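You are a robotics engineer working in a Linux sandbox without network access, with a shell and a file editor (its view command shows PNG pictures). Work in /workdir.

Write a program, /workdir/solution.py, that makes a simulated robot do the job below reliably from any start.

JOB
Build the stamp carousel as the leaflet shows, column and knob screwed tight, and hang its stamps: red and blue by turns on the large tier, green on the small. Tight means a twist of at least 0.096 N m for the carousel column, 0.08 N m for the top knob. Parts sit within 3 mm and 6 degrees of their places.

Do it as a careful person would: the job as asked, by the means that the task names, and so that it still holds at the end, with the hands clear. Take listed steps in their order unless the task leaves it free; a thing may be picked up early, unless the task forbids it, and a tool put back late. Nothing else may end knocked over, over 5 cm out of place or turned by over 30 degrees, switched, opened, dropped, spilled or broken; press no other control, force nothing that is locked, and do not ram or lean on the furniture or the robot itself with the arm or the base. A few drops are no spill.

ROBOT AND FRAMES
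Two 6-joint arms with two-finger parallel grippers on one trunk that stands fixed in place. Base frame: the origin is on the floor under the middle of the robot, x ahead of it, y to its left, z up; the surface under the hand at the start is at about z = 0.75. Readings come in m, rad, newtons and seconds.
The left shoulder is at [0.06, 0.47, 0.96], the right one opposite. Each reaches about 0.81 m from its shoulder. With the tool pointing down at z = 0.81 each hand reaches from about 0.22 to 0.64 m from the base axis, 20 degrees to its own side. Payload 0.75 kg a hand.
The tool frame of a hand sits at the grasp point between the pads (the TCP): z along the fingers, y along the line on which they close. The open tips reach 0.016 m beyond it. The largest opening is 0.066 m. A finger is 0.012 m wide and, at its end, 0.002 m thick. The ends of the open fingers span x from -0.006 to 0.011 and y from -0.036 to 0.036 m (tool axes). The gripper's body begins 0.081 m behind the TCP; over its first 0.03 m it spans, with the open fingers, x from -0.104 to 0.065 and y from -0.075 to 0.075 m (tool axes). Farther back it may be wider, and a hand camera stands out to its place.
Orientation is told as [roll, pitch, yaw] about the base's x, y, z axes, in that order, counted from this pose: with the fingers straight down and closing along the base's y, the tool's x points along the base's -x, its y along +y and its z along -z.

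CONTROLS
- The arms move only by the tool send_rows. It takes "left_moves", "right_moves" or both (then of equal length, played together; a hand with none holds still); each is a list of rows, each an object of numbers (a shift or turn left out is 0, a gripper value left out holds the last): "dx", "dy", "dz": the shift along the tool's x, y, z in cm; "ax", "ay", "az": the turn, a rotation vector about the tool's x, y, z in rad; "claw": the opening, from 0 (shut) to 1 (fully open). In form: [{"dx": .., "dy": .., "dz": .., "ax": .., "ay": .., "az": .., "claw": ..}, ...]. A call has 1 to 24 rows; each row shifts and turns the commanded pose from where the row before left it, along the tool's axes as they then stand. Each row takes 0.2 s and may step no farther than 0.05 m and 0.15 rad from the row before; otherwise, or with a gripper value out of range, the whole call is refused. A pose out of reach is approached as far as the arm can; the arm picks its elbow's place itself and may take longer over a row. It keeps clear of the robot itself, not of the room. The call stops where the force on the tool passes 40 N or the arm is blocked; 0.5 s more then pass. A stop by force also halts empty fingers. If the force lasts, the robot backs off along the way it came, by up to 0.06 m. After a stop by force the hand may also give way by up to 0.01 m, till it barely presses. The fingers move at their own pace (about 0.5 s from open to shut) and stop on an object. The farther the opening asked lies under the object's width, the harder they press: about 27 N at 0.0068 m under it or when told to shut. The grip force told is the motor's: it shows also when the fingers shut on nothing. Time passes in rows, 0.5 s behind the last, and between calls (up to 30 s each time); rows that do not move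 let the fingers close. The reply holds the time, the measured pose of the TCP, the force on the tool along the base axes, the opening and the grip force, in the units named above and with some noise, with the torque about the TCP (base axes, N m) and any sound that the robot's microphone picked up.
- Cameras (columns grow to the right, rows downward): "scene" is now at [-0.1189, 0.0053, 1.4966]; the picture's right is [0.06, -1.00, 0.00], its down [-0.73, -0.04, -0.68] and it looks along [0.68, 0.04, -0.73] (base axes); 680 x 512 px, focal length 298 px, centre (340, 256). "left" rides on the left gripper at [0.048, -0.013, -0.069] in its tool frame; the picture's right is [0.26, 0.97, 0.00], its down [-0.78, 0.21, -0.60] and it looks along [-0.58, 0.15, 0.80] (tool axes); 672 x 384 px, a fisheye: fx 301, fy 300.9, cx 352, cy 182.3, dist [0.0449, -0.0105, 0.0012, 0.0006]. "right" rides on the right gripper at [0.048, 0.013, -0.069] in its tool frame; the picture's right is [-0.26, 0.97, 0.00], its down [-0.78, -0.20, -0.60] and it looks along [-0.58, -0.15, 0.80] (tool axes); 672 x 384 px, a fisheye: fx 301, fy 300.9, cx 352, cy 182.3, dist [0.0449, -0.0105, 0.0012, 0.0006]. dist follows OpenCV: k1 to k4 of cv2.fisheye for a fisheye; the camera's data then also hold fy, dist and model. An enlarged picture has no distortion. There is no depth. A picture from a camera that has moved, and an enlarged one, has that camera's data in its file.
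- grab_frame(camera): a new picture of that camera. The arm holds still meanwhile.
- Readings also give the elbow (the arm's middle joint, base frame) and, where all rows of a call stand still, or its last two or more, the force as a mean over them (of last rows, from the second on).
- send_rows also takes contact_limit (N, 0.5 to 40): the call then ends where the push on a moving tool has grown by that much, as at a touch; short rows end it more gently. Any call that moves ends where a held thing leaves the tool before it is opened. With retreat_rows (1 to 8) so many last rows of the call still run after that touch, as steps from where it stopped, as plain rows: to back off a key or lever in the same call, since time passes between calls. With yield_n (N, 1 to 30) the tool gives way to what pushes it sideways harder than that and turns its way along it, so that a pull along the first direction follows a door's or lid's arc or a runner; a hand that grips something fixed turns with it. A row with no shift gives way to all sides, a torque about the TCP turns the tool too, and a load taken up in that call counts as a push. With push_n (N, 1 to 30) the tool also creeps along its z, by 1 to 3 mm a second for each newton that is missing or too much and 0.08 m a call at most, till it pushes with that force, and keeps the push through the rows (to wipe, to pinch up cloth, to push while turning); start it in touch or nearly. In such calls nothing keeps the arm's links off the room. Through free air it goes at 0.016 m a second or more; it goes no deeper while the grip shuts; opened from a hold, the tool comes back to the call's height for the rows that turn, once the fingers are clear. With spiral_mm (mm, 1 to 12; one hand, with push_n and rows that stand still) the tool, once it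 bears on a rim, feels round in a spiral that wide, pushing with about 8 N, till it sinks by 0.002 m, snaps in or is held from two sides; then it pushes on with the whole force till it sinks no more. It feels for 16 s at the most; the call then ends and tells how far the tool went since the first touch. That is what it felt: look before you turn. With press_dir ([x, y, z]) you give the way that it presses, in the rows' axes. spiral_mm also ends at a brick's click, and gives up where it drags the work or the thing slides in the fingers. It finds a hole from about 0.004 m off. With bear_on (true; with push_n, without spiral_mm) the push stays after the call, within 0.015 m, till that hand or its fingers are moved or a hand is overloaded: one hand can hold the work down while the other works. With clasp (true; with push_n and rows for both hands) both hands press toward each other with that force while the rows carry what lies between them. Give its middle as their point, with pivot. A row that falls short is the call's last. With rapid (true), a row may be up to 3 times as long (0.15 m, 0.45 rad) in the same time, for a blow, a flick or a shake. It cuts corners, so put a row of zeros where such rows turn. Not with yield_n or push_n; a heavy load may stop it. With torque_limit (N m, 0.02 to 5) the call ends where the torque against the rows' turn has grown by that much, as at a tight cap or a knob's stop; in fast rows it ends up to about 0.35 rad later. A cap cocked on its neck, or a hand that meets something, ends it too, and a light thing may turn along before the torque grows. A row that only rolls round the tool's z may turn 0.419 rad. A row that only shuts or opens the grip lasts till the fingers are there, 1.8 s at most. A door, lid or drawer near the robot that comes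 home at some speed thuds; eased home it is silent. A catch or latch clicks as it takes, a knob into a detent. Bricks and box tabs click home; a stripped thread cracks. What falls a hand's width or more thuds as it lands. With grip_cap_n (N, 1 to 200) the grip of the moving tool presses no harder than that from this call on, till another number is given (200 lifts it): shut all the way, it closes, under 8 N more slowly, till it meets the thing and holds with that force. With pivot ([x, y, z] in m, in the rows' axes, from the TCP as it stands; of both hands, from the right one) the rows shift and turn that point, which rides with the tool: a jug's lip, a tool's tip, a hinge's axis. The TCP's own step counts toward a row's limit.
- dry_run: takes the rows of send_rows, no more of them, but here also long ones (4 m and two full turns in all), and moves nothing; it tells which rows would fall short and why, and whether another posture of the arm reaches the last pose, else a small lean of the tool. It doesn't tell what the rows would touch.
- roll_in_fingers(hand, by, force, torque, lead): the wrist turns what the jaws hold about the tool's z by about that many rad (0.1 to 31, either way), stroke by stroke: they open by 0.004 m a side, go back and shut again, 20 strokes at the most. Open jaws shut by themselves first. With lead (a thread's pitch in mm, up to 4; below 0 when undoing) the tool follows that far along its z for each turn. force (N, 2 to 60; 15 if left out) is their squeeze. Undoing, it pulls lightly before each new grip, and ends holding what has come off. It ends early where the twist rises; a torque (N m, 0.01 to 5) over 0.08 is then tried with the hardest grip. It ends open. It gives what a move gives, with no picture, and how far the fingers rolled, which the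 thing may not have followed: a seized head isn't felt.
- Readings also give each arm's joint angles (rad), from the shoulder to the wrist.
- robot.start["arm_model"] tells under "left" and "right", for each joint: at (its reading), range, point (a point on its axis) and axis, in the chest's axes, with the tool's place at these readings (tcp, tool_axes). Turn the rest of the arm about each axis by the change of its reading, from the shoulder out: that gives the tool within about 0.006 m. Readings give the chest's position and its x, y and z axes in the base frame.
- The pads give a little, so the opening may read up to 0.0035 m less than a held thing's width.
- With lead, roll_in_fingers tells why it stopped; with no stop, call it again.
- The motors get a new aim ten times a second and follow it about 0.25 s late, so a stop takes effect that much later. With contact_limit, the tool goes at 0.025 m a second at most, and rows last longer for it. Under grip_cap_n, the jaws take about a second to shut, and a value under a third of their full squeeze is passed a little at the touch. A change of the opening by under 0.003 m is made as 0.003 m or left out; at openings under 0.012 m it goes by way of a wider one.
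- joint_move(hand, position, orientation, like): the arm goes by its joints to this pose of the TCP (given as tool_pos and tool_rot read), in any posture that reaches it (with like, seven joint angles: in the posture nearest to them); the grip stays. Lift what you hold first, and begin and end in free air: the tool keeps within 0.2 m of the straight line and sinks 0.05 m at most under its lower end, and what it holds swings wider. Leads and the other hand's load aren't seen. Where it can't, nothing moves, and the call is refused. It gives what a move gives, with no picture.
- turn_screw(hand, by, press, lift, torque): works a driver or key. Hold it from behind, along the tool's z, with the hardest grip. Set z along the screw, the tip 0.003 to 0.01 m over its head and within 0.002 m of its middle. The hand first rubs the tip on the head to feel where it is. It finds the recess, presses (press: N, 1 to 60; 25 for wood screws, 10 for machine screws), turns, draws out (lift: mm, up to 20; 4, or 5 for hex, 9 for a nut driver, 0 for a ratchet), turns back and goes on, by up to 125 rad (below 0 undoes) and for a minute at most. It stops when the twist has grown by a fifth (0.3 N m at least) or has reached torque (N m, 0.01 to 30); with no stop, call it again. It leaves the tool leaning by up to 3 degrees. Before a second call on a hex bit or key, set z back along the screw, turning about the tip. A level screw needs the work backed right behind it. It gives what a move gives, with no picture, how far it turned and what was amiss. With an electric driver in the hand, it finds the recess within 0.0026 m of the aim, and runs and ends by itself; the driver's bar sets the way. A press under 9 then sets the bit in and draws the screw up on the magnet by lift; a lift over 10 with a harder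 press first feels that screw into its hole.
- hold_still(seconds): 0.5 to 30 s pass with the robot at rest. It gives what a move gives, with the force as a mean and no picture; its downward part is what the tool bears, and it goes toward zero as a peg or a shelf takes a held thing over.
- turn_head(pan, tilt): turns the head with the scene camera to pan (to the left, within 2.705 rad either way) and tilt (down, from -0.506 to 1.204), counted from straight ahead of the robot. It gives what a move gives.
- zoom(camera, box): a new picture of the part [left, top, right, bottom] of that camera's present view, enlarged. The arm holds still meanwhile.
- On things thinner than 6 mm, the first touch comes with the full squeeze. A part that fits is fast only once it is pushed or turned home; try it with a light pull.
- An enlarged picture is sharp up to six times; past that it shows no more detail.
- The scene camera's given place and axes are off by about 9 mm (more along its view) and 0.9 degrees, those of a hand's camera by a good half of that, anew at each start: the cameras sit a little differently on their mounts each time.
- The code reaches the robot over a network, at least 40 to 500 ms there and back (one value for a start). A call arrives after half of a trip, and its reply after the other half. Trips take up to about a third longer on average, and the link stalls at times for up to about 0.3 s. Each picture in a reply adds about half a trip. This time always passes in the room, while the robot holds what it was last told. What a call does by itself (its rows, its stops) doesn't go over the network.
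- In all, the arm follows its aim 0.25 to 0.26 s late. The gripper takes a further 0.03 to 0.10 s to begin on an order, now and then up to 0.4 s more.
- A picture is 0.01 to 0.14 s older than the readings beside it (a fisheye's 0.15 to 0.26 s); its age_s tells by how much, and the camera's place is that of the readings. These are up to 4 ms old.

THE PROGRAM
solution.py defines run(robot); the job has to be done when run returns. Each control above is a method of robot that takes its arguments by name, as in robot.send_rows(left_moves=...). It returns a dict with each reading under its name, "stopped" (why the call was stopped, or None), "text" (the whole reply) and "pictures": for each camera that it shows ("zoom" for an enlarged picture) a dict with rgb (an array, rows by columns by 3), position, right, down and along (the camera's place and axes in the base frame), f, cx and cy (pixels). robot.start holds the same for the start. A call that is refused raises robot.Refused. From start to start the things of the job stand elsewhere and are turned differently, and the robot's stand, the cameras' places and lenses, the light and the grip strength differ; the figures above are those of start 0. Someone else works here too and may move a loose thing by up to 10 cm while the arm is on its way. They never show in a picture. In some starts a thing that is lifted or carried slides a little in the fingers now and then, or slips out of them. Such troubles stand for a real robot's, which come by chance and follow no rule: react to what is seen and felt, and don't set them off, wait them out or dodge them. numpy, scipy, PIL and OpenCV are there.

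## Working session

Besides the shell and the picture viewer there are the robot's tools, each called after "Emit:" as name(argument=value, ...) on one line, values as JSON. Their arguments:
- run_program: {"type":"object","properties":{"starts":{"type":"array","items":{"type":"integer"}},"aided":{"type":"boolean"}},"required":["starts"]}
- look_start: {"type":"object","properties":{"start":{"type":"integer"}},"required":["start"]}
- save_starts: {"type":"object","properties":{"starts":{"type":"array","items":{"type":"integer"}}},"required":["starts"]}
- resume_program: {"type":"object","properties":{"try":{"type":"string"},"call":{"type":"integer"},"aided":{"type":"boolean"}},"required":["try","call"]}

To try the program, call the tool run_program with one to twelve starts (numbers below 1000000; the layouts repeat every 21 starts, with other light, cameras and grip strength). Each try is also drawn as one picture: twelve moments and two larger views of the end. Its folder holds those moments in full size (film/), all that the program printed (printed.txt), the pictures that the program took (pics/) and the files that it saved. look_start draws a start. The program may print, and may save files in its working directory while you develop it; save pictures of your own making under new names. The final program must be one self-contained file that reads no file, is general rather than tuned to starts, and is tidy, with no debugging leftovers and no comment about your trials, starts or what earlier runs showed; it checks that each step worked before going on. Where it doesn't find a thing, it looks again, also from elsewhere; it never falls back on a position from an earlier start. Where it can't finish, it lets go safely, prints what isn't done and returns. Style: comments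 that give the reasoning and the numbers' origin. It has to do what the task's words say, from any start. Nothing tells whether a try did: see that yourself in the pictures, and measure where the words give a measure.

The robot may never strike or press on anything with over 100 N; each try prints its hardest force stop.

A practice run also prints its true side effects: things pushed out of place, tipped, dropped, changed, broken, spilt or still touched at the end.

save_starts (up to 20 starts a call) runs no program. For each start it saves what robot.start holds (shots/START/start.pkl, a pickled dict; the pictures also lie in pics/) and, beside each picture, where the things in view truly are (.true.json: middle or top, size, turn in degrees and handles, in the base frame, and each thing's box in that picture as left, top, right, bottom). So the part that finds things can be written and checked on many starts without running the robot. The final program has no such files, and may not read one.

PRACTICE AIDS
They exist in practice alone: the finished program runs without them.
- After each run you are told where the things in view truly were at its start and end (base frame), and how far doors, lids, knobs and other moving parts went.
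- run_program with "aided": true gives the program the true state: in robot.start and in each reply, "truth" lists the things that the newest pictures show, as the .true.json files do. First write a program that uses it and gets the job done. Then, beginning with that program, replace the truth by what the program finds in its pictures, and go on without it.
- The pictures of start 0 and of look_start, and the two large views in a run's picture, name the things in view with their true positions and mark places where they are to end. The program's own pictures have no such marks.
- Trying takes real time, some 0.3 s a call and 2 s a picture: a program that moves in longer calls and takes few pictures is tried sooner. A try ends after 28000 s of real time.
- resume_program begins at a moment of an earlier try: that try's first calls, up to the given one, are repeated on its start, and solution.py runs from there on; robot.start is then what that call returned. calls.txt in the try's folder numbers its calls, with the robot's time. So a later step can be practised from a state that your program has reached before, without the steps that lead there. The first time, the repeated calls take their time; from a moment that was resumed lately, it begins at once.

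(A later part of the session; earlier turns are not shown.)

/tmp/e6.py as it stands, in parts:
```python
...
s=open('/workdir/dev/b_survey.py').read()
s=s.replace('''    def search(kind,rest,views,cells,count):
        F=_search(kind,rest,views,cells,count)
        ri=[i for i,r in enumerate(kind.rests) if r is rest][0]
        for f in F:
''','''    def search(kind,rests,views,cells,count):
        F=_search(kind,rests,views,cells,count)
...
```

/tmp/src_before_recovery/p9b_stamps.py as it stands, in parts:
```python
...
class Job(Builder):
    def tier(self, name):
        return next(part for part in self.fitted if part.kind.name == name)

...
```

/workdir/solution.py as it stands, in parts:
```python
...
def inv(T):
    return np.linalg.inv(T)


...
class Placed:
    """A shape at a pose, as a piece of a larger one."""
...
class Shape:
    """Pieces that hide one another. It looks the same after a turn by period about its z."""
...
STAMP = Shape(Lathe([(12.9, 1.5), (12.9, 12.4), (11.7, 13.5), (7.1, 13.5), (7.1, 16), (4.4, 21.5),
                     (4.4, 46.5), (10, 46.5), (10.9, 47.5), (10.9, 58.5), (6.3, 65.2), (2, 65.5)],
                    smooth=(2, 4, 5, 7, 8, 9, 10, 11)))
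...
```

```bash
cd /workdir && ls && ls dev src && wc -l src/* solution.py
```

```text
build.py
dev
mont.py
pics
runs
shots
show_truth.py
solution.py
src
start0
dev:
b_held.py
b_out.py
b_out2.py
b_pool.py
b_sleeve.py
b_stock.py
b_survey.py
common.py
dry.py
ds.py
ed.py
fake.py
kin0.py
lay0.pkl
lay12.pkl
lay14.pkl
lay16.pkl
lay19.pkl
lay2.pkl
lay3.pkl
lay5.pkl
lay7.pkl
lay9.pkl
lib.py
m_board.py
m_board2.py
m_board3.py
m_finger.py
m_kin.py
m_kin2.py
m_parts.py
m_parts2.py
m_stamp.py
m_tier.py
m_tier2.py
m_tier3.py
mk_layouts.py
plan_all.py
plan_drop.py
plan_from.py
plan_roll.py
q1.py
q2.py
q3.py
q4.py
q5.py
q6.py
q7.py
q8.py
q9.py
r.py
src_023
stop.py
t023.py
t_survey.py
top.py
v0.py
x1.py
x2.py
x3.py
x4.py
x5.py
x6.py
x7.py
x8.py
x9.py
x_base.py

src:
p0_head.py
p1_geometry.py
p2_shapes.py
p3_kinematics.py
p4_vision.py
p5_parts.py
p6_arm.py
p7_bench.py
p8_handling.py
p9_job.py
p9b_stamps.py
p9c_job.py
z_dev.py
     9 src/p0_head.py
   189 src/p1_geometry.py
   192 src/p2_shapes.py
   132 src/p3_kinematics.py
   249 src/p4_vision.py
   115 src/p5_parts.py
   185 src/p6_arm.py
   315 src/p7_bench.py
   425 src/p8_handling.py
   333 src/p9_job.py
   261 src/p9b_stamps.py
   250 src/p9c_job.py
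    66 src/z_dev.py
  2723 solution.py
  5444 total
```

```bash
cd /workdir && cat build.py && cat dev/plan_all.py && grep -n "sight_tier" -r dev/*.py src/*.py
```

```text
"""build.py [experiment.py] [run:label] | final"""
import sys,glob,re,pickle,base64,zlib
src=''.join(open(f).read() for f in sorted(glob.glob('/workdir/src/p*.py')))
if sys.argv[1:]==['final']: src=''.join(l for l in src.splitlines(True) if not l.rstrip().endswith('# dev'))
else:
    src+=open('/workdir/src/z_dev.py').read()
    for f in sys.argv[1:]:
        if ':' in f:
            d,label=f.split(':'); L=pickle.load(open(f'/workdir/runs/{d}/log.pkl','rb'))
            s=[l for l in L['log'] if l['tag']=='state' and l['label']==label][-1]; print('resume',d,'call',s['call'])
            src+='\nSTATE = %r\n'%base64.b64encode(zlib.compress(pickle.dumps(dict(start=L['start'],state=s['state'])))).decode()
        else: src+='\n'+open(f).read()
    src+='\nrun = logged(run)\n'
open('/workdir/solution.py','w').write(src); compile(src,'solution.py','exec')
"""whole job on the stand-in for stored layouts"""
exec(open('/workdir/dev/lib.py').read()); exec(open('/workdir/dev/fake.py').read())
blind(); SAG*=0; FRICTION*=0
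_sw=Builder.sweep
def sweep(s,arm,*a,**k):
    _sw(s,arm,*a,**k); shut=arm.gap<.03
    if shut and len(s.stack)==7: s.turned=getattr(s,'turned',0)+a[2]-a[1]; return .2*(s.turned>36)
    return .3*shut
Builder.sweep=sweep
Builder.check_seat=Builder.sight_stand=Hanger.sight_tiers=Hanger.portrait=lambda *a,**k:None
Hanger.sight_tier=lambda s,t,v,d:np.zeros(3)
Hands.clasp=lambda s,arm,part,w:arm.grip(0)
_miss=Arm.miss
Arm.miss=lambda arm,T:_miss(arm,T)*[1,1,0]
locate=lambda shape,T,*a,**k:Fit(T,1,1,1,100,None)
def layout(n):
    d=pickle.load(open(f'dev/lay{n}.pkl','rb')); F=Fake(pickle.load(open(f'shots/{n}/start.pkl','rb'))); b=Job(F); b.base=d['base']
    for a in b.arms: a.model.base=b.base; a.anchor(b.parking(a))
    for k,T,s in d['parts']:
        if k=='column': T=pose(t=(.111,.313,0))
        if k=='sleeve' and n in(12,14): T=pose(t=(.135,.38,-.012))
        if k=='sleeve' and n==3: T=shifted(T,[0,.002,0])
        b.loose.append(Part(KINDS[k],T,s))
    def width(name):
        a=[a for a in b.arms if a.name==name][0]; p=apply(a.chain.tool(a.q),PAD); p=apply(b.base,p)
        return min([(q.solid.distance(p),q.kind.width) for q in b.loose+b.fitted if q.solid.distance(p)<.003],default=(0,0))[1]
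    F.width=width; return F,b
def play(F,b,n=''):
    out=[]; t0=time.time()
    try:
        while b.undone():
            LOG.clear(); t=F.t; b.step(); b.tried=[]
            s=''
            for l in LOG:
                if l['tag']=='plan': s+=f" {l['name'][:3]}:"+(f"{l['arm'][0]}{np.degrees(np.arctan2(-l['hold'][0,2],-l['hold'][2,2])):.0f}({l['cost']:.1f})" if l['arm'] else 'NONE')
                if l['tag']=='say' and l['text'].startswith('pushed'): s+=' p'+l['text'].split('with ')[1][0]
                if l['tag']=='say' and l['text'].startswith(('reloc','turning')): s+=' ['+l['text']+']'
            out.append(s+f' {F.t-t:.0f}s')
    except Trouble as e: out.append(f' TROUBLE {e} '+str([x.split(', in ')[1] for x in traceback.format_exc().split('\n') if ', in ' in x][1:]))
    print(n,f'{F.t:.0f}s {F.calls} calls cpu {time.time()-t0:.0f}:',','.join(out),flush=True)
if __name__=='__main__':
  for n in map(int,sys.argv[1:]): play(*layout(n),n)
dev/b_out2.py:6:        try: sh=b.sight_tier(tier,v,.2,stamp)
dev/plan_all.py:10:Builder.check_seat=Builder.sight_stand=Hanger.sight_tiers=Hanger.portrait=lambda *a,**k:None
dev/plan_all.py:11:Hanger.sight_tier=lambda s,t,v,d:np.zeros(3)
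src/p9b_stamps.py:49:    def sight_tier(self, tier, view, doubt, *but):
src/p9b_stamps.py:73:    def sight_tiers(self, view):
src/p9b_stamps.py:76:                self.sight_tier(tier, view, tier.kind.shape.period / 2)
src/p9b_stamps.py:122:                    return self.sight_tiers(self.portrait())
src/p9b_stamps.py:213:            shift = self.sight_tier(tier, view, 0.2)
src/p9b_stamps.py:227:            self.sight_tiers(self.portrait())
src/p9b_stamps.py:248:            shift = self.sight_tier(tier, view, 0.2, stamp)
src/p9c_job.py:121:            shift = self.sight_tier(tier, view, 0.1)
src/p9c_job.py:139:        self.sight_tiers(view)
```

```bash
cd /workdir && sed -i 's/Hanger.sight_tier=lambda s,t,v,d:/Hanger.sight_tier=lambda s,t,v,d,*b:/' dev/plan_all.py && (timeout 400 python3 dev/plan_all.py 9; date) && python3 build.py final && awk 'length>104' solution.py | head; wc solution.py
```

```text
9 1593s 618 calls cpu 147:  [relocating knob to [ 85. 210.  11.] tilt 1.0 with left lean 0.63 at 15 cost 4.2 later 2.5] col:l-0(1.8) 64s, [turning column with left lean -0.00 angle 3.14 cost 1.36] 201s, bus:l20(2.3) 42s, lar:l30(1.9) 38s, sle:l10(1.2) 39s, sma:l10(1.0) 35s, bus:l-0(1.3) 35s, kno:l-0(2.1) 37s, [turning knob with left lean 0.52 angle 2.62 cost 1.51] 411s, red:r20(1.2) 38s, red:r20(1.2) pr 63s, red:r20(1.3) pl 83s, red:r50(1.5) pl 86s, blu:r20(1.2) 30s, blu:l30(1.2) 43s, blu:r20(1.3) [relocating green stamp to [  65. -250.   33.] tilt 1.0 with right lean 0.52 at 56 cost 1.2 later 1.3] 31s, blu:r20(1.3) 34s, blu:r20(1.3) pl 99s, gre:r20(1.1) 26s, gre:r20(1.1) 28s, gre:r30(1.2) pr 61s, gre:r30(1.2) pr 51s, pr 16s
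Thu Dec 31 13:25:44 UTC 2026
        laden = Shape(tier.kind.shape, *[Placed(STAMP, inv(tier.pose) @ stamp.pose) for stamp in stamps])
  2602  16412 130411 solution.py
```

```bash
cd /workdir && cat src/p9b_stamps.py src/z_dev.py
```

```text
# --------------------------------------------------------------------------------------
# The stamps. One hangs by its head in a fork; the tiers spin, which brings each fork to hand.
# --------------------------------------------------------------------------------------
RED, BLUE, GREEN = (KINDS[colour + " stamp"] for colour in ("red", "blue", "green"))
FORK_RADIUS = {LARGE_TIER: 70 * MM, SMALL_TIER: 44 * MM}
HANG = -43.5 * MM       # a hung stamp's foot over its tier's: the plate, less foot and neck
# The way into a fork, outward and upward from the seat: from 18 mm before its tips, over the
# lips on them, lightly against the slot's end, and down to just over the plate.
WAY_IN = np.array([(35, 0, 8), (-1.5, 0, 8), (-1.5, 0, 1)]) * MM
PRONGS = np.array([(x, y, 3) for x in range(-5, 18, 3) for y in (-10, -6, 6, 10)]) * MM - HANG * EZ


def fork_at(tier, angle):
    """The pose of a stamp in a fork at this angle on the tier; its x points outward."""
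    return tier.pose @ pose(turn(angle * EZ)) @ pose(t=(FORK_RADIUS[tier.kind.shape], 0, HANG))


class Hanger(Builder):
    def tier_for(self, kind):
        """The tier that takes a kind of stamp; until it is on the stand, an imagined one."""
        level = 4 if kind is GREEN else 2
        if level < len(self.stack):
            return self.stack[level]
        return Part(STACK[level].kind, self.on_axis(STACK[level].seat)[0])

    def free_forks(self, kind):
        """The forks that may take a kind of stamp: red and blue go by turns."""
        tier = self.tier_for(kind)
        return [k for k in range(round(2 * np.pi / tier.kind.shape.period))
                if all(k != j and (kind is GREEN or ((k - j) % 2 == 0) == (stamp.kind is kind))
                       for j, stamp in tier.stamps.items())]

    def green_offset(self):
        """The least turn of the small tier that brings the greens in line with the reds, as the
        leaflet's view from above has them."""
        red = next(part for part in self.fitted if part.kind is RED)
        return wrap(bearing(red.pose[:3, 0]) - bearing(self.tier_for(GREEN).pose[:3, 0]), np.pi / 2)

    # ---- turning the tiers

    @staticmethod
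    def move_tier(tier, T):
        tier.pose = T
        for k, stamp in tier.stamps.items():
            stamp.pose = fork_at(tier, k * tier.kind.shape.period)

    def sight_tier(self, tier, view, doubt, *but):
        """Refits how a tier is turned, to within that many rad, by its forks and its stamps but
        these. Tells the shift between where this camera sees it and where it is taken to be."""
        stamps = [stamp for stamp in tier.stamps.values() if stamp not in but]
        laden = Shape(tier.kind.shape, *[Placed(STAMP, inv(tier.pose) @ stamp.pose) for stamp in stamps])
        fit = locate(laden, tier.pose, self.screened(view, tier, *stamps),
                     spread([1.5 * MM * EX, 1.5 * MM * EY, 0.55 * MM * EZ], [doubt / 2.5 * EZ]),
                     tier.pose[:3, 3])
        show(tier.kind.name, view, laden, fit)  # dev
        note("resting", name=tier.kind.name, was=tier.pose, now=fit.pose, score=fit.score, seen=fit.seen)  # dev
        if fit.seen < 0.15:                     # hidden by the arm
            return np.zeros(3)
        if fit.score < SEEN:
            raise Trouble(f"the {tier.kind.name} isn't to be seen")
        self.move_tier(tier, pose(fit.pose[:3, :3], tier.pose[:3, 3]))
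        return (fit.pose - tier.pose)[:3, 3]

    def portrait(self):
        """The carousel from the scene camera, but for what the busy arm hides."""
        view = self.scene(apply(self.stand, box_points((-0.095, -0.095, 0), (0.095, 0.095, 0.16), 1)))
        if self.busy:
            view.fingers = self.busy.body()
        return view

    def sight_tiers(self, view):
        for tier in self.stack:
            if tier.kind.shape in FORK_RADIUS:
                self.sight_tier(tier, view, tier.kind.shape.period / 2)

    def pushes(self, arm, tier, angle):
        """Runs of tool poses that turn a tier by an angle: the shut fingers dip between two forks,
        outside the stamps' heads, and push one of them along."""
        period = tier.kind.shape.period
        radius = FORK_RADIUS[tier.kind.shape] + 10 * MM
        touch = 17 * MM / radius                # half a fork and half the fingers
        facing = bearing(self.stand[:3, 3] - apply(self.base, arm.chain.shoulder))
        runs = []
        for fork in bearing(tier.pose[:3, 0]) + np.arange(0, 2 * np.pi - 0.1, period):
            first = fork - np.sign(angle) * min(period / 2, touch + 0.2)
            last = fork - np.sign(angle) * touch + angle
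            back = last - np.sign(angle) * 0.08
            angles = np.r_[first, np.linspace(first, last, 7), back, back]
            places = tier.pose[:3, 3] + np.c_[radius * np.cos(angles), radius * np.sin(angles),
                                              np.r_[0.03, [-0.003] * 8, 0.03]]
            for lean in (0.35, 0.6, 0.8):
                for follows in (1, 0.5):
                    yaws = facing + follows * np.unwrap(wrap(angles + np.pi - facing))
                    runs.append([pose(tool_axes(yaw, lean), place) @ pose(t=-PAD)
                                 for place, yaw in zip(places, yaws)])
        return np.array(runs)

    def turn_tier(self, tier, angle):
        """Turns a tier by this angle, or by as much of it as one push does. The small tier rides
        on the large one, so the hand keeps out of all the room that it sweeps."""
        obstacles = self.obstacles(tier, *tier.stamps.values())
        if tier.kind.shape is LARGE_TIER:
            obstacles = Rods.join([obstacles, Rods(CAROUSEL.rows[1:]).at(self.stand)])
        for share in (1, 0.7, 0.45, 0.25):
            by = share * np.clip(angle, -2.4, 2.4)
            for arm in sorted(self.arms, key=lambda arm: arm is not self.busy):
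                runs = self.pushes(arm, tier, by)
                cost, k = self.best_run(arm, runs, 0, obstacles)
                if cost < 2:
                    self.use(arm)
                    run = runs[k]
                    self.travel(arm, run[0], self.obstacles(), gap=0)
                    arc = [blend(a, b, share) for a, b in zip(run[1:7], run[2:8]) for share in (0, 0.5)]
                    arm.follow((arm.line(arm.tool, run[1]), SLOW),
                               (arm.model.angles(np.array([*arc, run[7]])), SLOW / 2),
                               (arm.line(run[7], run[8]), SLOW), (arm.line(run[8], run[9]), SLOW))
                    for upper in self.stack[self.stack.index(tier):]:
                        self.move_tier(upper, upper.pose @ pose(turn(by * EZ)))
                    note("say", text=f"pushed {tier.kind.name} by {by:.2f} of {angle:.2f} with {arm.name} cost {cost:.2f}")  # dev
                    return self.sight_tiers(self.portrait())
        raise Trouble(f"neither hand can turn the {tier.kind.name}")

    def line_up_greens(self):
        """Turns the small tier till the greens are in line with the reds to 0.035 rad, which is what
        a picture tells. A push may fall short by 0.09 rad, so the next adds what the last lacked."""
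        extra = 0
        for _ in range(4):
            asked = self.green_offset()
            if abs(asked) < 0.035:
                return
            self.turn_tier(self.tier_for(GREEN), asked + extra)
            left = self.green_offset()
            extra = np.clip(extra + left, -0.09, 0.09) if left * asked > 0 else 0

    # ---- hanging

    def facing(self, arm, tier):
        """The angle on a tier that points at an arm's shoulder."""
        return bearing(apply(inv(tier.pose) @ self.base, arm.chain.shoulder))

    def entry(self, arm, hold, tier, angle):
        """The cost of hanging a stamp in a fork at this angle, and the tool's poses on the way."""
        fork = fork_at(tier, angle)
        runs = shifted(fork, WAY_IN @ fork[:3, :3].T) @ SPINS[:, None] @ inv(hold)
        cost, k = self.best_run(arm, runs, RED.width + LOOSE_GRIP,
                                self.obstacles(tier, *tier.stamps.values(), *self.loose))
        return cost, runs[k]

    def way_in(self, kind, arm, hold):
        if kind.shape is not STAMP:
            return super().way_in(kind, arm, hold)
        tier = self.tier_for(kind)
        return self.entry(arm, hold, tier, self.facing(arm, tier))

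    def fetch_fork(self, kind, arm, hold):
        """Turns a stamp's tier till a fork for it is handy; tells the fork and the way into it."""
        tier = self.tier_for(kind)
        period = tier.kind.shape.period
        for _ in range(6):
            facing = self.facing(arm, tier)
            fork = min(self.free_forks(kind), key=lambda k: abs(wrap(k * period - facing)))
            aside = wrap(facing - fork * period)
            cost, run = self.entry(arm, hold, tier, fork * period)
            note("say", text=f"fork {fork} aside {aside:.2f} cost {cost:.2f}")  # dev
            if abs(aside) < 1.1 and cost < self.way_in(kind, arm, hold)[0] + 0.6:
                return fork, run
            self.turn_tier(tier, aside)
        raise Trouble(f"the {tier.kind.name} doesn't turn")

    def fit_hung(self, stamp, view, shift):
        """Fits a stamp that should be in its fork, or farther out in the slot."""
        x, y = stamp.pose[:3, :2].T
        fit = locate(STAMP, shifted(stamp.pose, shift), self.screened(view, stamp),
                     spread([4 * MM * x, 0.5 * MM * y, 0.4 * MM * EZ], [0.02 * x, 0.02 * y]),
                     apply(stamp.pose, -HANG * EZ))
        show("hung", view, STAMP, fit)  # dev
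        note("resting", name=stamp.kind.name, was=shifted(stamp.pose, shift), now=fit.pose, score=fit.score, seen=fit.seen)  # dev
        return fit

    def vantage(self, arm, stamp, fork, tool):
        """With the tool at its pose before a fork, the held stamp hides that fork. Tells a pose
        higher up and to one side from which the hand camera sees the most of its prongs."""
        view = View(arm.lens, arm.model.mount())
        view.fingers, view.screens = Fingers(np.eye(4), arm.gap), STAMP.core.at(stamp.hold)
        shifts = np.array([(0, y, z) for z in (35, 50, 20) for y in (-20, 20, -30, 30)]) * MM
        tools = shifted(tool, shifts @ fork[:3, :3].T)
        tools = tools[self.strain(arm, tools[:, None]) < np.inf]
        rooms = self.clearance(arm, arm.model.angles(tools), arm.gap, self.obstacles(stamp),
                               STAMP.solid.at(stamp.hold))
        return max([tool, *tools[rooms > 5 * MM]],
                   key=lambda T: view.sees(apply(inv(T) @ fork, PRONGS)).sum())

    @staticmethod
    def slide_in(arm, way):
        """Goes the way into a fork, and tells whether the hand got there. Friction leaves it up to
        4 mm off; farther, the stamp has missed the slot."""
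        arm.move(way[1], pace=SLOW / 2)
        if norm(arm.miss(way[1])) > 1.2 * MM:
            arm.move(way[1])
        arm.move(way[2])
        note("say", text=f"in fork, miss {(arm.miss(way[2]) * 1e3).round(1)}")  # dev
        return norm(arm.miss(way[2])) < 5 * MM

    def insert(self, arm, stamp, tier, angle, start):
        """Brings a held stamp into the fork at this angle, by way of the tool pose start. Tells the
        tool's poses on the way in."""
        for _ in range(3):
            self.carry(arm, stamp, self.vantage(arm, stamp, fork_at(tier, angle), start))
            view = self.close_up(arm)
            self.find_held(arm, stamp, view)
            shift = self.sight_tier(tier, view, 0.2)
            seat = shifted(fork_at(tier, angle), shift)
            way = np.array([nearest_spin(stamp.pose, T) @ inv(stamp.hold)
                            for T in shifted(seat, WAY_IN @ seat[:3, :3].T)])
            start = way[0]
            self.carry(arm, stamp, start)
            arm.settle(start)
            if self.slide_in(arm, way):
                return way
            arm.move(way[1], start)
        raise Trouble(f"the {stamp.kind.name} doesn't go into its fork")

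    def hang(self, kind):
        if self.fitted == self.stack:           # screwing the knob on may have turned the tiers
            self.sight_tiers(self.portrait())
        plan = self.prepare(kind)
        arm, stamp, tier = plan.arm, plan.part, self.tier_for(kind)
        fork, run = self.fetch_fork(kind, arm, plan.grip.hold)
        angle = fork * tier.kind.shape.period
        foot = apply(run[0] @ plan.grip.hold, 0.01 * EZ)
        for other in self.loose:
            if other is not stamp and other.solid.distance(foot) < 0.022:
                if self.relocate(other, shun=foot):
                    return
        self.pick(plan)
        way = self.insert(arm, stamp, tier, angle, run[0])
        outward = unit((way[0] - way[1])[:3, 3])
        # It has to be within 3 mm of its seat, and the picture tells that to about 0.7 mm. One that
        # is farther out is gripped again and brought in; each time, a little more is let pass.
        for most in np.array([1.5, 2, 2.5]) * MM:
            arm.grip(kind.width + LOOSE_GRIP)
            self.loose = [part for part in self.loose if part is not stamp]
            tier.stamps[fork], stamp.pose, stamp.hold = stamp, fork_at(tier, angle), None
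            arm.move(arm.tool @ pose(t=-0.035 * EZ))
            view = self.close_up(arm)
            shift = self.sight_tier(tier, view, 0.2, stamp)
            fit = self.fit_hung(stamp, view, shift)
            if fit.score < SEEN:
                del tier.stamps[fork]
                self.lose(stamp, "doesn't hang in its fork")
            out = (apply(fit.pose, -HANG * EZ) - apply(stamp.pose, -HANG * EZ) - shift) @ outward
            note("say", text=f"out {out * 1e3:.1f}")  # dev
            if out < most:
                return
            arm.move(shifted(way[2], (out - WAY_IN[2, 0]) * outward - WAY_IN[2, 2] * EZ))
            arm.grip(0)
            way = shifted(way, -0.5 * MM * outward)
            self.slide_in(arm, way)
        raise Trouble(f"the {kind.name} doesn't go home in its fork")


# ---- development hooks (left out of the final program)
import pickle, time, traceback, os
LOG = []; COUNT = dict(call=0, pic=0, t=0.0, show=0); T0 = time.time()
def note(tag, **kw):
    LOG.append(dict(tag=tag, call=COUNT['call'], pic=COUNT['pic'], t=COUNT['t'], real=time.time() - T0, **pickle.loads(pickle.dumps(kw))))
def show(tag, view, shape, fit, size=360):
    P, uv, _ = view.trace(shape, fit.pose, 3); uv = uv[view.sees(P)]
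    note('fit', what=tag, pose=fit.pose, score=fit.score, seen=fit.seen, camera=view.camera, n=COUNT['show'])
    if not len(uv): uv = np.array([[0, 0], view.size])
    c = (uv.min(0) + uv.max(0)) / 2; s = size / ((uv.max(0) - uv.min(0)).max() * 1.25 + 20)
    M = np.array([[s, 0, size / 2 - s * c[0]], [0, s, size / 2 - s * c[1]]])
    im = cv2.warpAffine((255 * (view.rgb[:, :, ::-1] / 255.) ** 0.7).astype(np.uint8), M, (size, size), flags=cv2.INTER_CUBIC)
    for p in uv @ M[:, :2].T + M[:, 2]: cv2.circle(im, (int(round(p[0])), int(round(p[1]))), 1, (255, 0, 255), -1)
    cv2.putText(im, f"{COUNT['show']} c{COUNT['call']} {tag} {fit.score:.2f} {fit.seen:.2f}", (3, 14), 0, 0.45, (0, 255, 255))
    SHOWN.append(cv2.imencode('.jpg', im, [1, 85])[1]); COUNT['show'] += 1
SHOWN = []
class Logged:
    def __init__(s, robot): s._r = robot; s.start = robot.start; s.Refused = robot.Refused
    def __getattr__(s, name):
        def call(**kw):
            r = getattr(s._r, name)(**kw); COUNT['call'] += 1; COUNT['pic'] += len(r.get('pictures') or {}); COUNT['t'] = r.get('t', COUNT['t'])
            note('call', name=name, kw=kw, reply={k: (v if k != 'pictures' else {c: {a: b for a, b in p.items() if a != 'rgb'} for c, p in v.items()}) for k, v in r.items()})
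            return r
        return call
def logged(main):
    def run(robot):
        proxy = Logged(robot)
        try: main(proxy)
        except Exception: tb = traceback.format_exc(); note('crash', text=tb); print(tb.strip().split('\n')[-1], [x.split(', in ')[1] for x in tb.split('\n') if ', in ' in x][2:])
        finally:
            start = {k: (v if k != 'pictures' else {c: {a: b for a, b in p.items() if a != 'rgb'} for c, p in v.items()}) for k, v in proxy.start.items()}
            pickle.dump(dict(log=LOG, shown=SHOWN, start=start), open('log.pkl', 'wb'))
    return run
def checkpoint(b, label):
    pack = lambda p: dict(name=p.kind.name, pose=p.pose, score=p.score, slack=p.slack, stamps={k: pack(s) for k, s in p.stamps.items()})
    note('state', label=label, state=dict(base=b.base, stand=b.stand, loose=[pack(p) for p in b.loose], stack=[pack(p) for p in b.stack], busy=b.busy and b.busy.name,
         arms=[dict(aim=a.aim, errors=a.model.errors, sightings=a.model.sightings, tips=a.model.tips_seen, reply={k: v for k, v in a.reply.items() if k != 'pictures'}) for a in b.arms]))
def restore(robot, blob, cls):
    import base64, zlib
    d = pickle.loads(zlib.decompress(base64.b64decode(blob))) if isinstance(blob, str) else blob
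    start, s = d['start'], d['state']
    for c, p in start['pictures'].items(): p['rgb'] = np.zeros((512, 680, 3) if c == 'scene' else (384, 672, 3), np.uint8)
    robot.start = start
    b = cls(robot); b.base, b.stand = s['base'], s['stand']
    def unpack(x):
        p = Part(KINDS[x['name']], x['pose'], x['score']); p.slack = x['slack']; p.stamps = {k: unpack(y) for k, y in x['stamps'].items()}; return p
    if 'fitted' in s:
        old = lambda ps, x, slack: dict(name=x[0], pose=x[1], score=x[2], slack=slack and x[0] in ('column', 'knob'), stamps={k: old(ps, ps[i], False) for k, i in x[4].items()})
        s['loose'], s['stack'] = [old(s['loose'], x, True) for x in s['loose']], [old(s['fitted'], x, False) for x in s['fitted'][:7]]
    b.loose, b.stack = [unpack(x) for x in s['loose']], [unpack(x) for x in s['stack']]
    for a, x in zip(b.arms, s['arms']):
        a.aim, a.model.errors, a.model.sightings, a.model.tips_seen, a.model.base = x['aim'], x['errors'], x['sightings'], x['tips'], b.base
        a.take(x['reply']); a.calibrated = True
        if len(a.model.errors) < 23: a.model.errors = np.r_[a.model.errors, 0, 0, 0]; a.model.fit()
        if a.name == s['busy']: b.busy = a
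    return b
STATE, STOP = None, 99
def where(arm, part, tag):
    P = arm.tool @ part.hold; r = arm.reply
    note('where', what=tag, p=P[:3, 3] * 1000, axis=P[:3, 2], f=r[arm.name + '_force'], tq=r[arm.name + '_ft_torque'], gap=arm.gap, q=arm.q, text=r['text'], stopped=r['stopped'])
def peek(b, z0=0.0, z1=0.2, r=0.05):
    v = b.scene(box_points((-r, -r, z0), (r, r, z1), 1)); im = v.rgb[:, :, ::-1].copy()
    cv2.putText(im, f"{COUNT['show']} c{COUNT['call']}", (3, 14), 0, 0.45, (0, 255, 255))
    SHOWN.append(cv2.imencode('.jpg', cv2.resize(im, (478, 360), interpolation=cv2.INTER_AREA)[:, 59:419], [1, 85])[1]); note('fit', what='peek', score=0, seen=0, n=COUNT['show']); COUNT['show'] += 1
```

```bash
cd /workdir && python3 - <<'E'
p='src/p9b_stamps.py'; s=open(p).read()
old="        laden = Shape(tier.kind.shape, *[Placed(STAMP, inv(tier.pose) @ stamp.pose) for stamp in stamps])\n"
new="        laden = Shape(tier.kind.shape,\n                      *[Placed(STAMP, inv(tier.pose) @ stamp.pose) for stamp in stamps])\n"
assert old in s; open(p,'w').write(s.replace(old,new))
E
python3 build.py && tail -3 solution.py
```

```text
    SHOWN.append(cv2.imencode('.jpg', cv2.resize(im, (478, 360), interpolation=cv2.INTER_AREA)[:, 59:419], [1, 85])[1]); note('fit', what='peek', score=0, seen=0, n=COUNT['show']); COUNT['show'] += 1

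run = logged(run)
```

Emit:
run_program(starts=[20,2101,4204,6306,8411,10514,12615,14717,16818,18900,21010,23102])

```text
start 20: the simulator could not run this start; take another

start 2101: the simulator could not run this start; take another

start 4204: the simulator could not run this start; take another

start 6306: the simulator could not run this start; take another

start 8411: the simulator could not run this start; take another

start 10514: the simulator could not run this start; take another

start 12615: the simulator could not run this start; take another

start 14717: the simulator could not run this start; take another

start 16818: the simulator could not run this start; take another

start 18900: the simulator could not run this start; take another

start 21010: the simulator could not run this start; take another

start 23102: the simulator could not run this start; take another
```

```bash
cd /workdir && ls runs | tail -20 && df -h /workdir /tmp | cat && du -sh runs && python3 -c "
import solution; print('imports ok', solution.run)"
```

```text
020_start25
020_start27
020_start30
020_start33
020_start35
020_start8
021_start12
022_start12
023_start21
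023_start23
023_start26
023_start28
023_start29
023_start31
023_start34
023_start37
023_start40
023_start45
023_start51
023_start54
Filesystem      Size  Used Avail Use% Mounted on
/dev/vda        252G  7.5G   74G  10% /
/dev/vda        252G  7.5G   74G  10% /
3.8G	runs
imports ok <function logged.<locals>.run at 0x7f6eb8417a60>
```

Emit:
look_start(start=2101)

```text
t: 0.0
left_tool_pos: [0.3419, 0.0848, 0.9744]
left_tool_rot: [0.014, 0.009, -0.005]
left_force: [-0.1, 0.6, -0.1]
left_ft_torque: [0.0, -0.01, -0.01]
left_finger_gap: 0.066
left_grip_force: 0.0
left_joint angles: [0.939, 0.443, 0.0, 1.234, 0.0, 1.484, 0.934]
left_elbow: [0.1679, 0.323, 1.2059]
right_tool_pos: [0.3216, -0.146, 1.0382]
right_tool_rot: [-0.011, 0.007, 0.005]
right_force: [-0.8, -0.9, -0.1]
right_ft_torque: [0.02, -0.05, -0.01]
right_finger_gap: 0.066
right_grip_force: 0.1
right_joint angles: [0.892, 0.204, 0.0, 1.381, 0.0, 1.573, 0.887]
right_elbow: [0.1351, -0.377, 1.242]
chest position: [0.0001, 0.0001, 0.9601]
chest axes: [[1.0, 0.0, 0.0], [0.0, 1.0, 0.0], [0.0, 0.0, 1.0]]
head pan, tilt: [0.003, 0.911]
pictures: runs/025_start2101/pics/000_scene.png, runs/025_start2101/pics/000_right.png, runs/025_start2101/pics/000_left.png
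```

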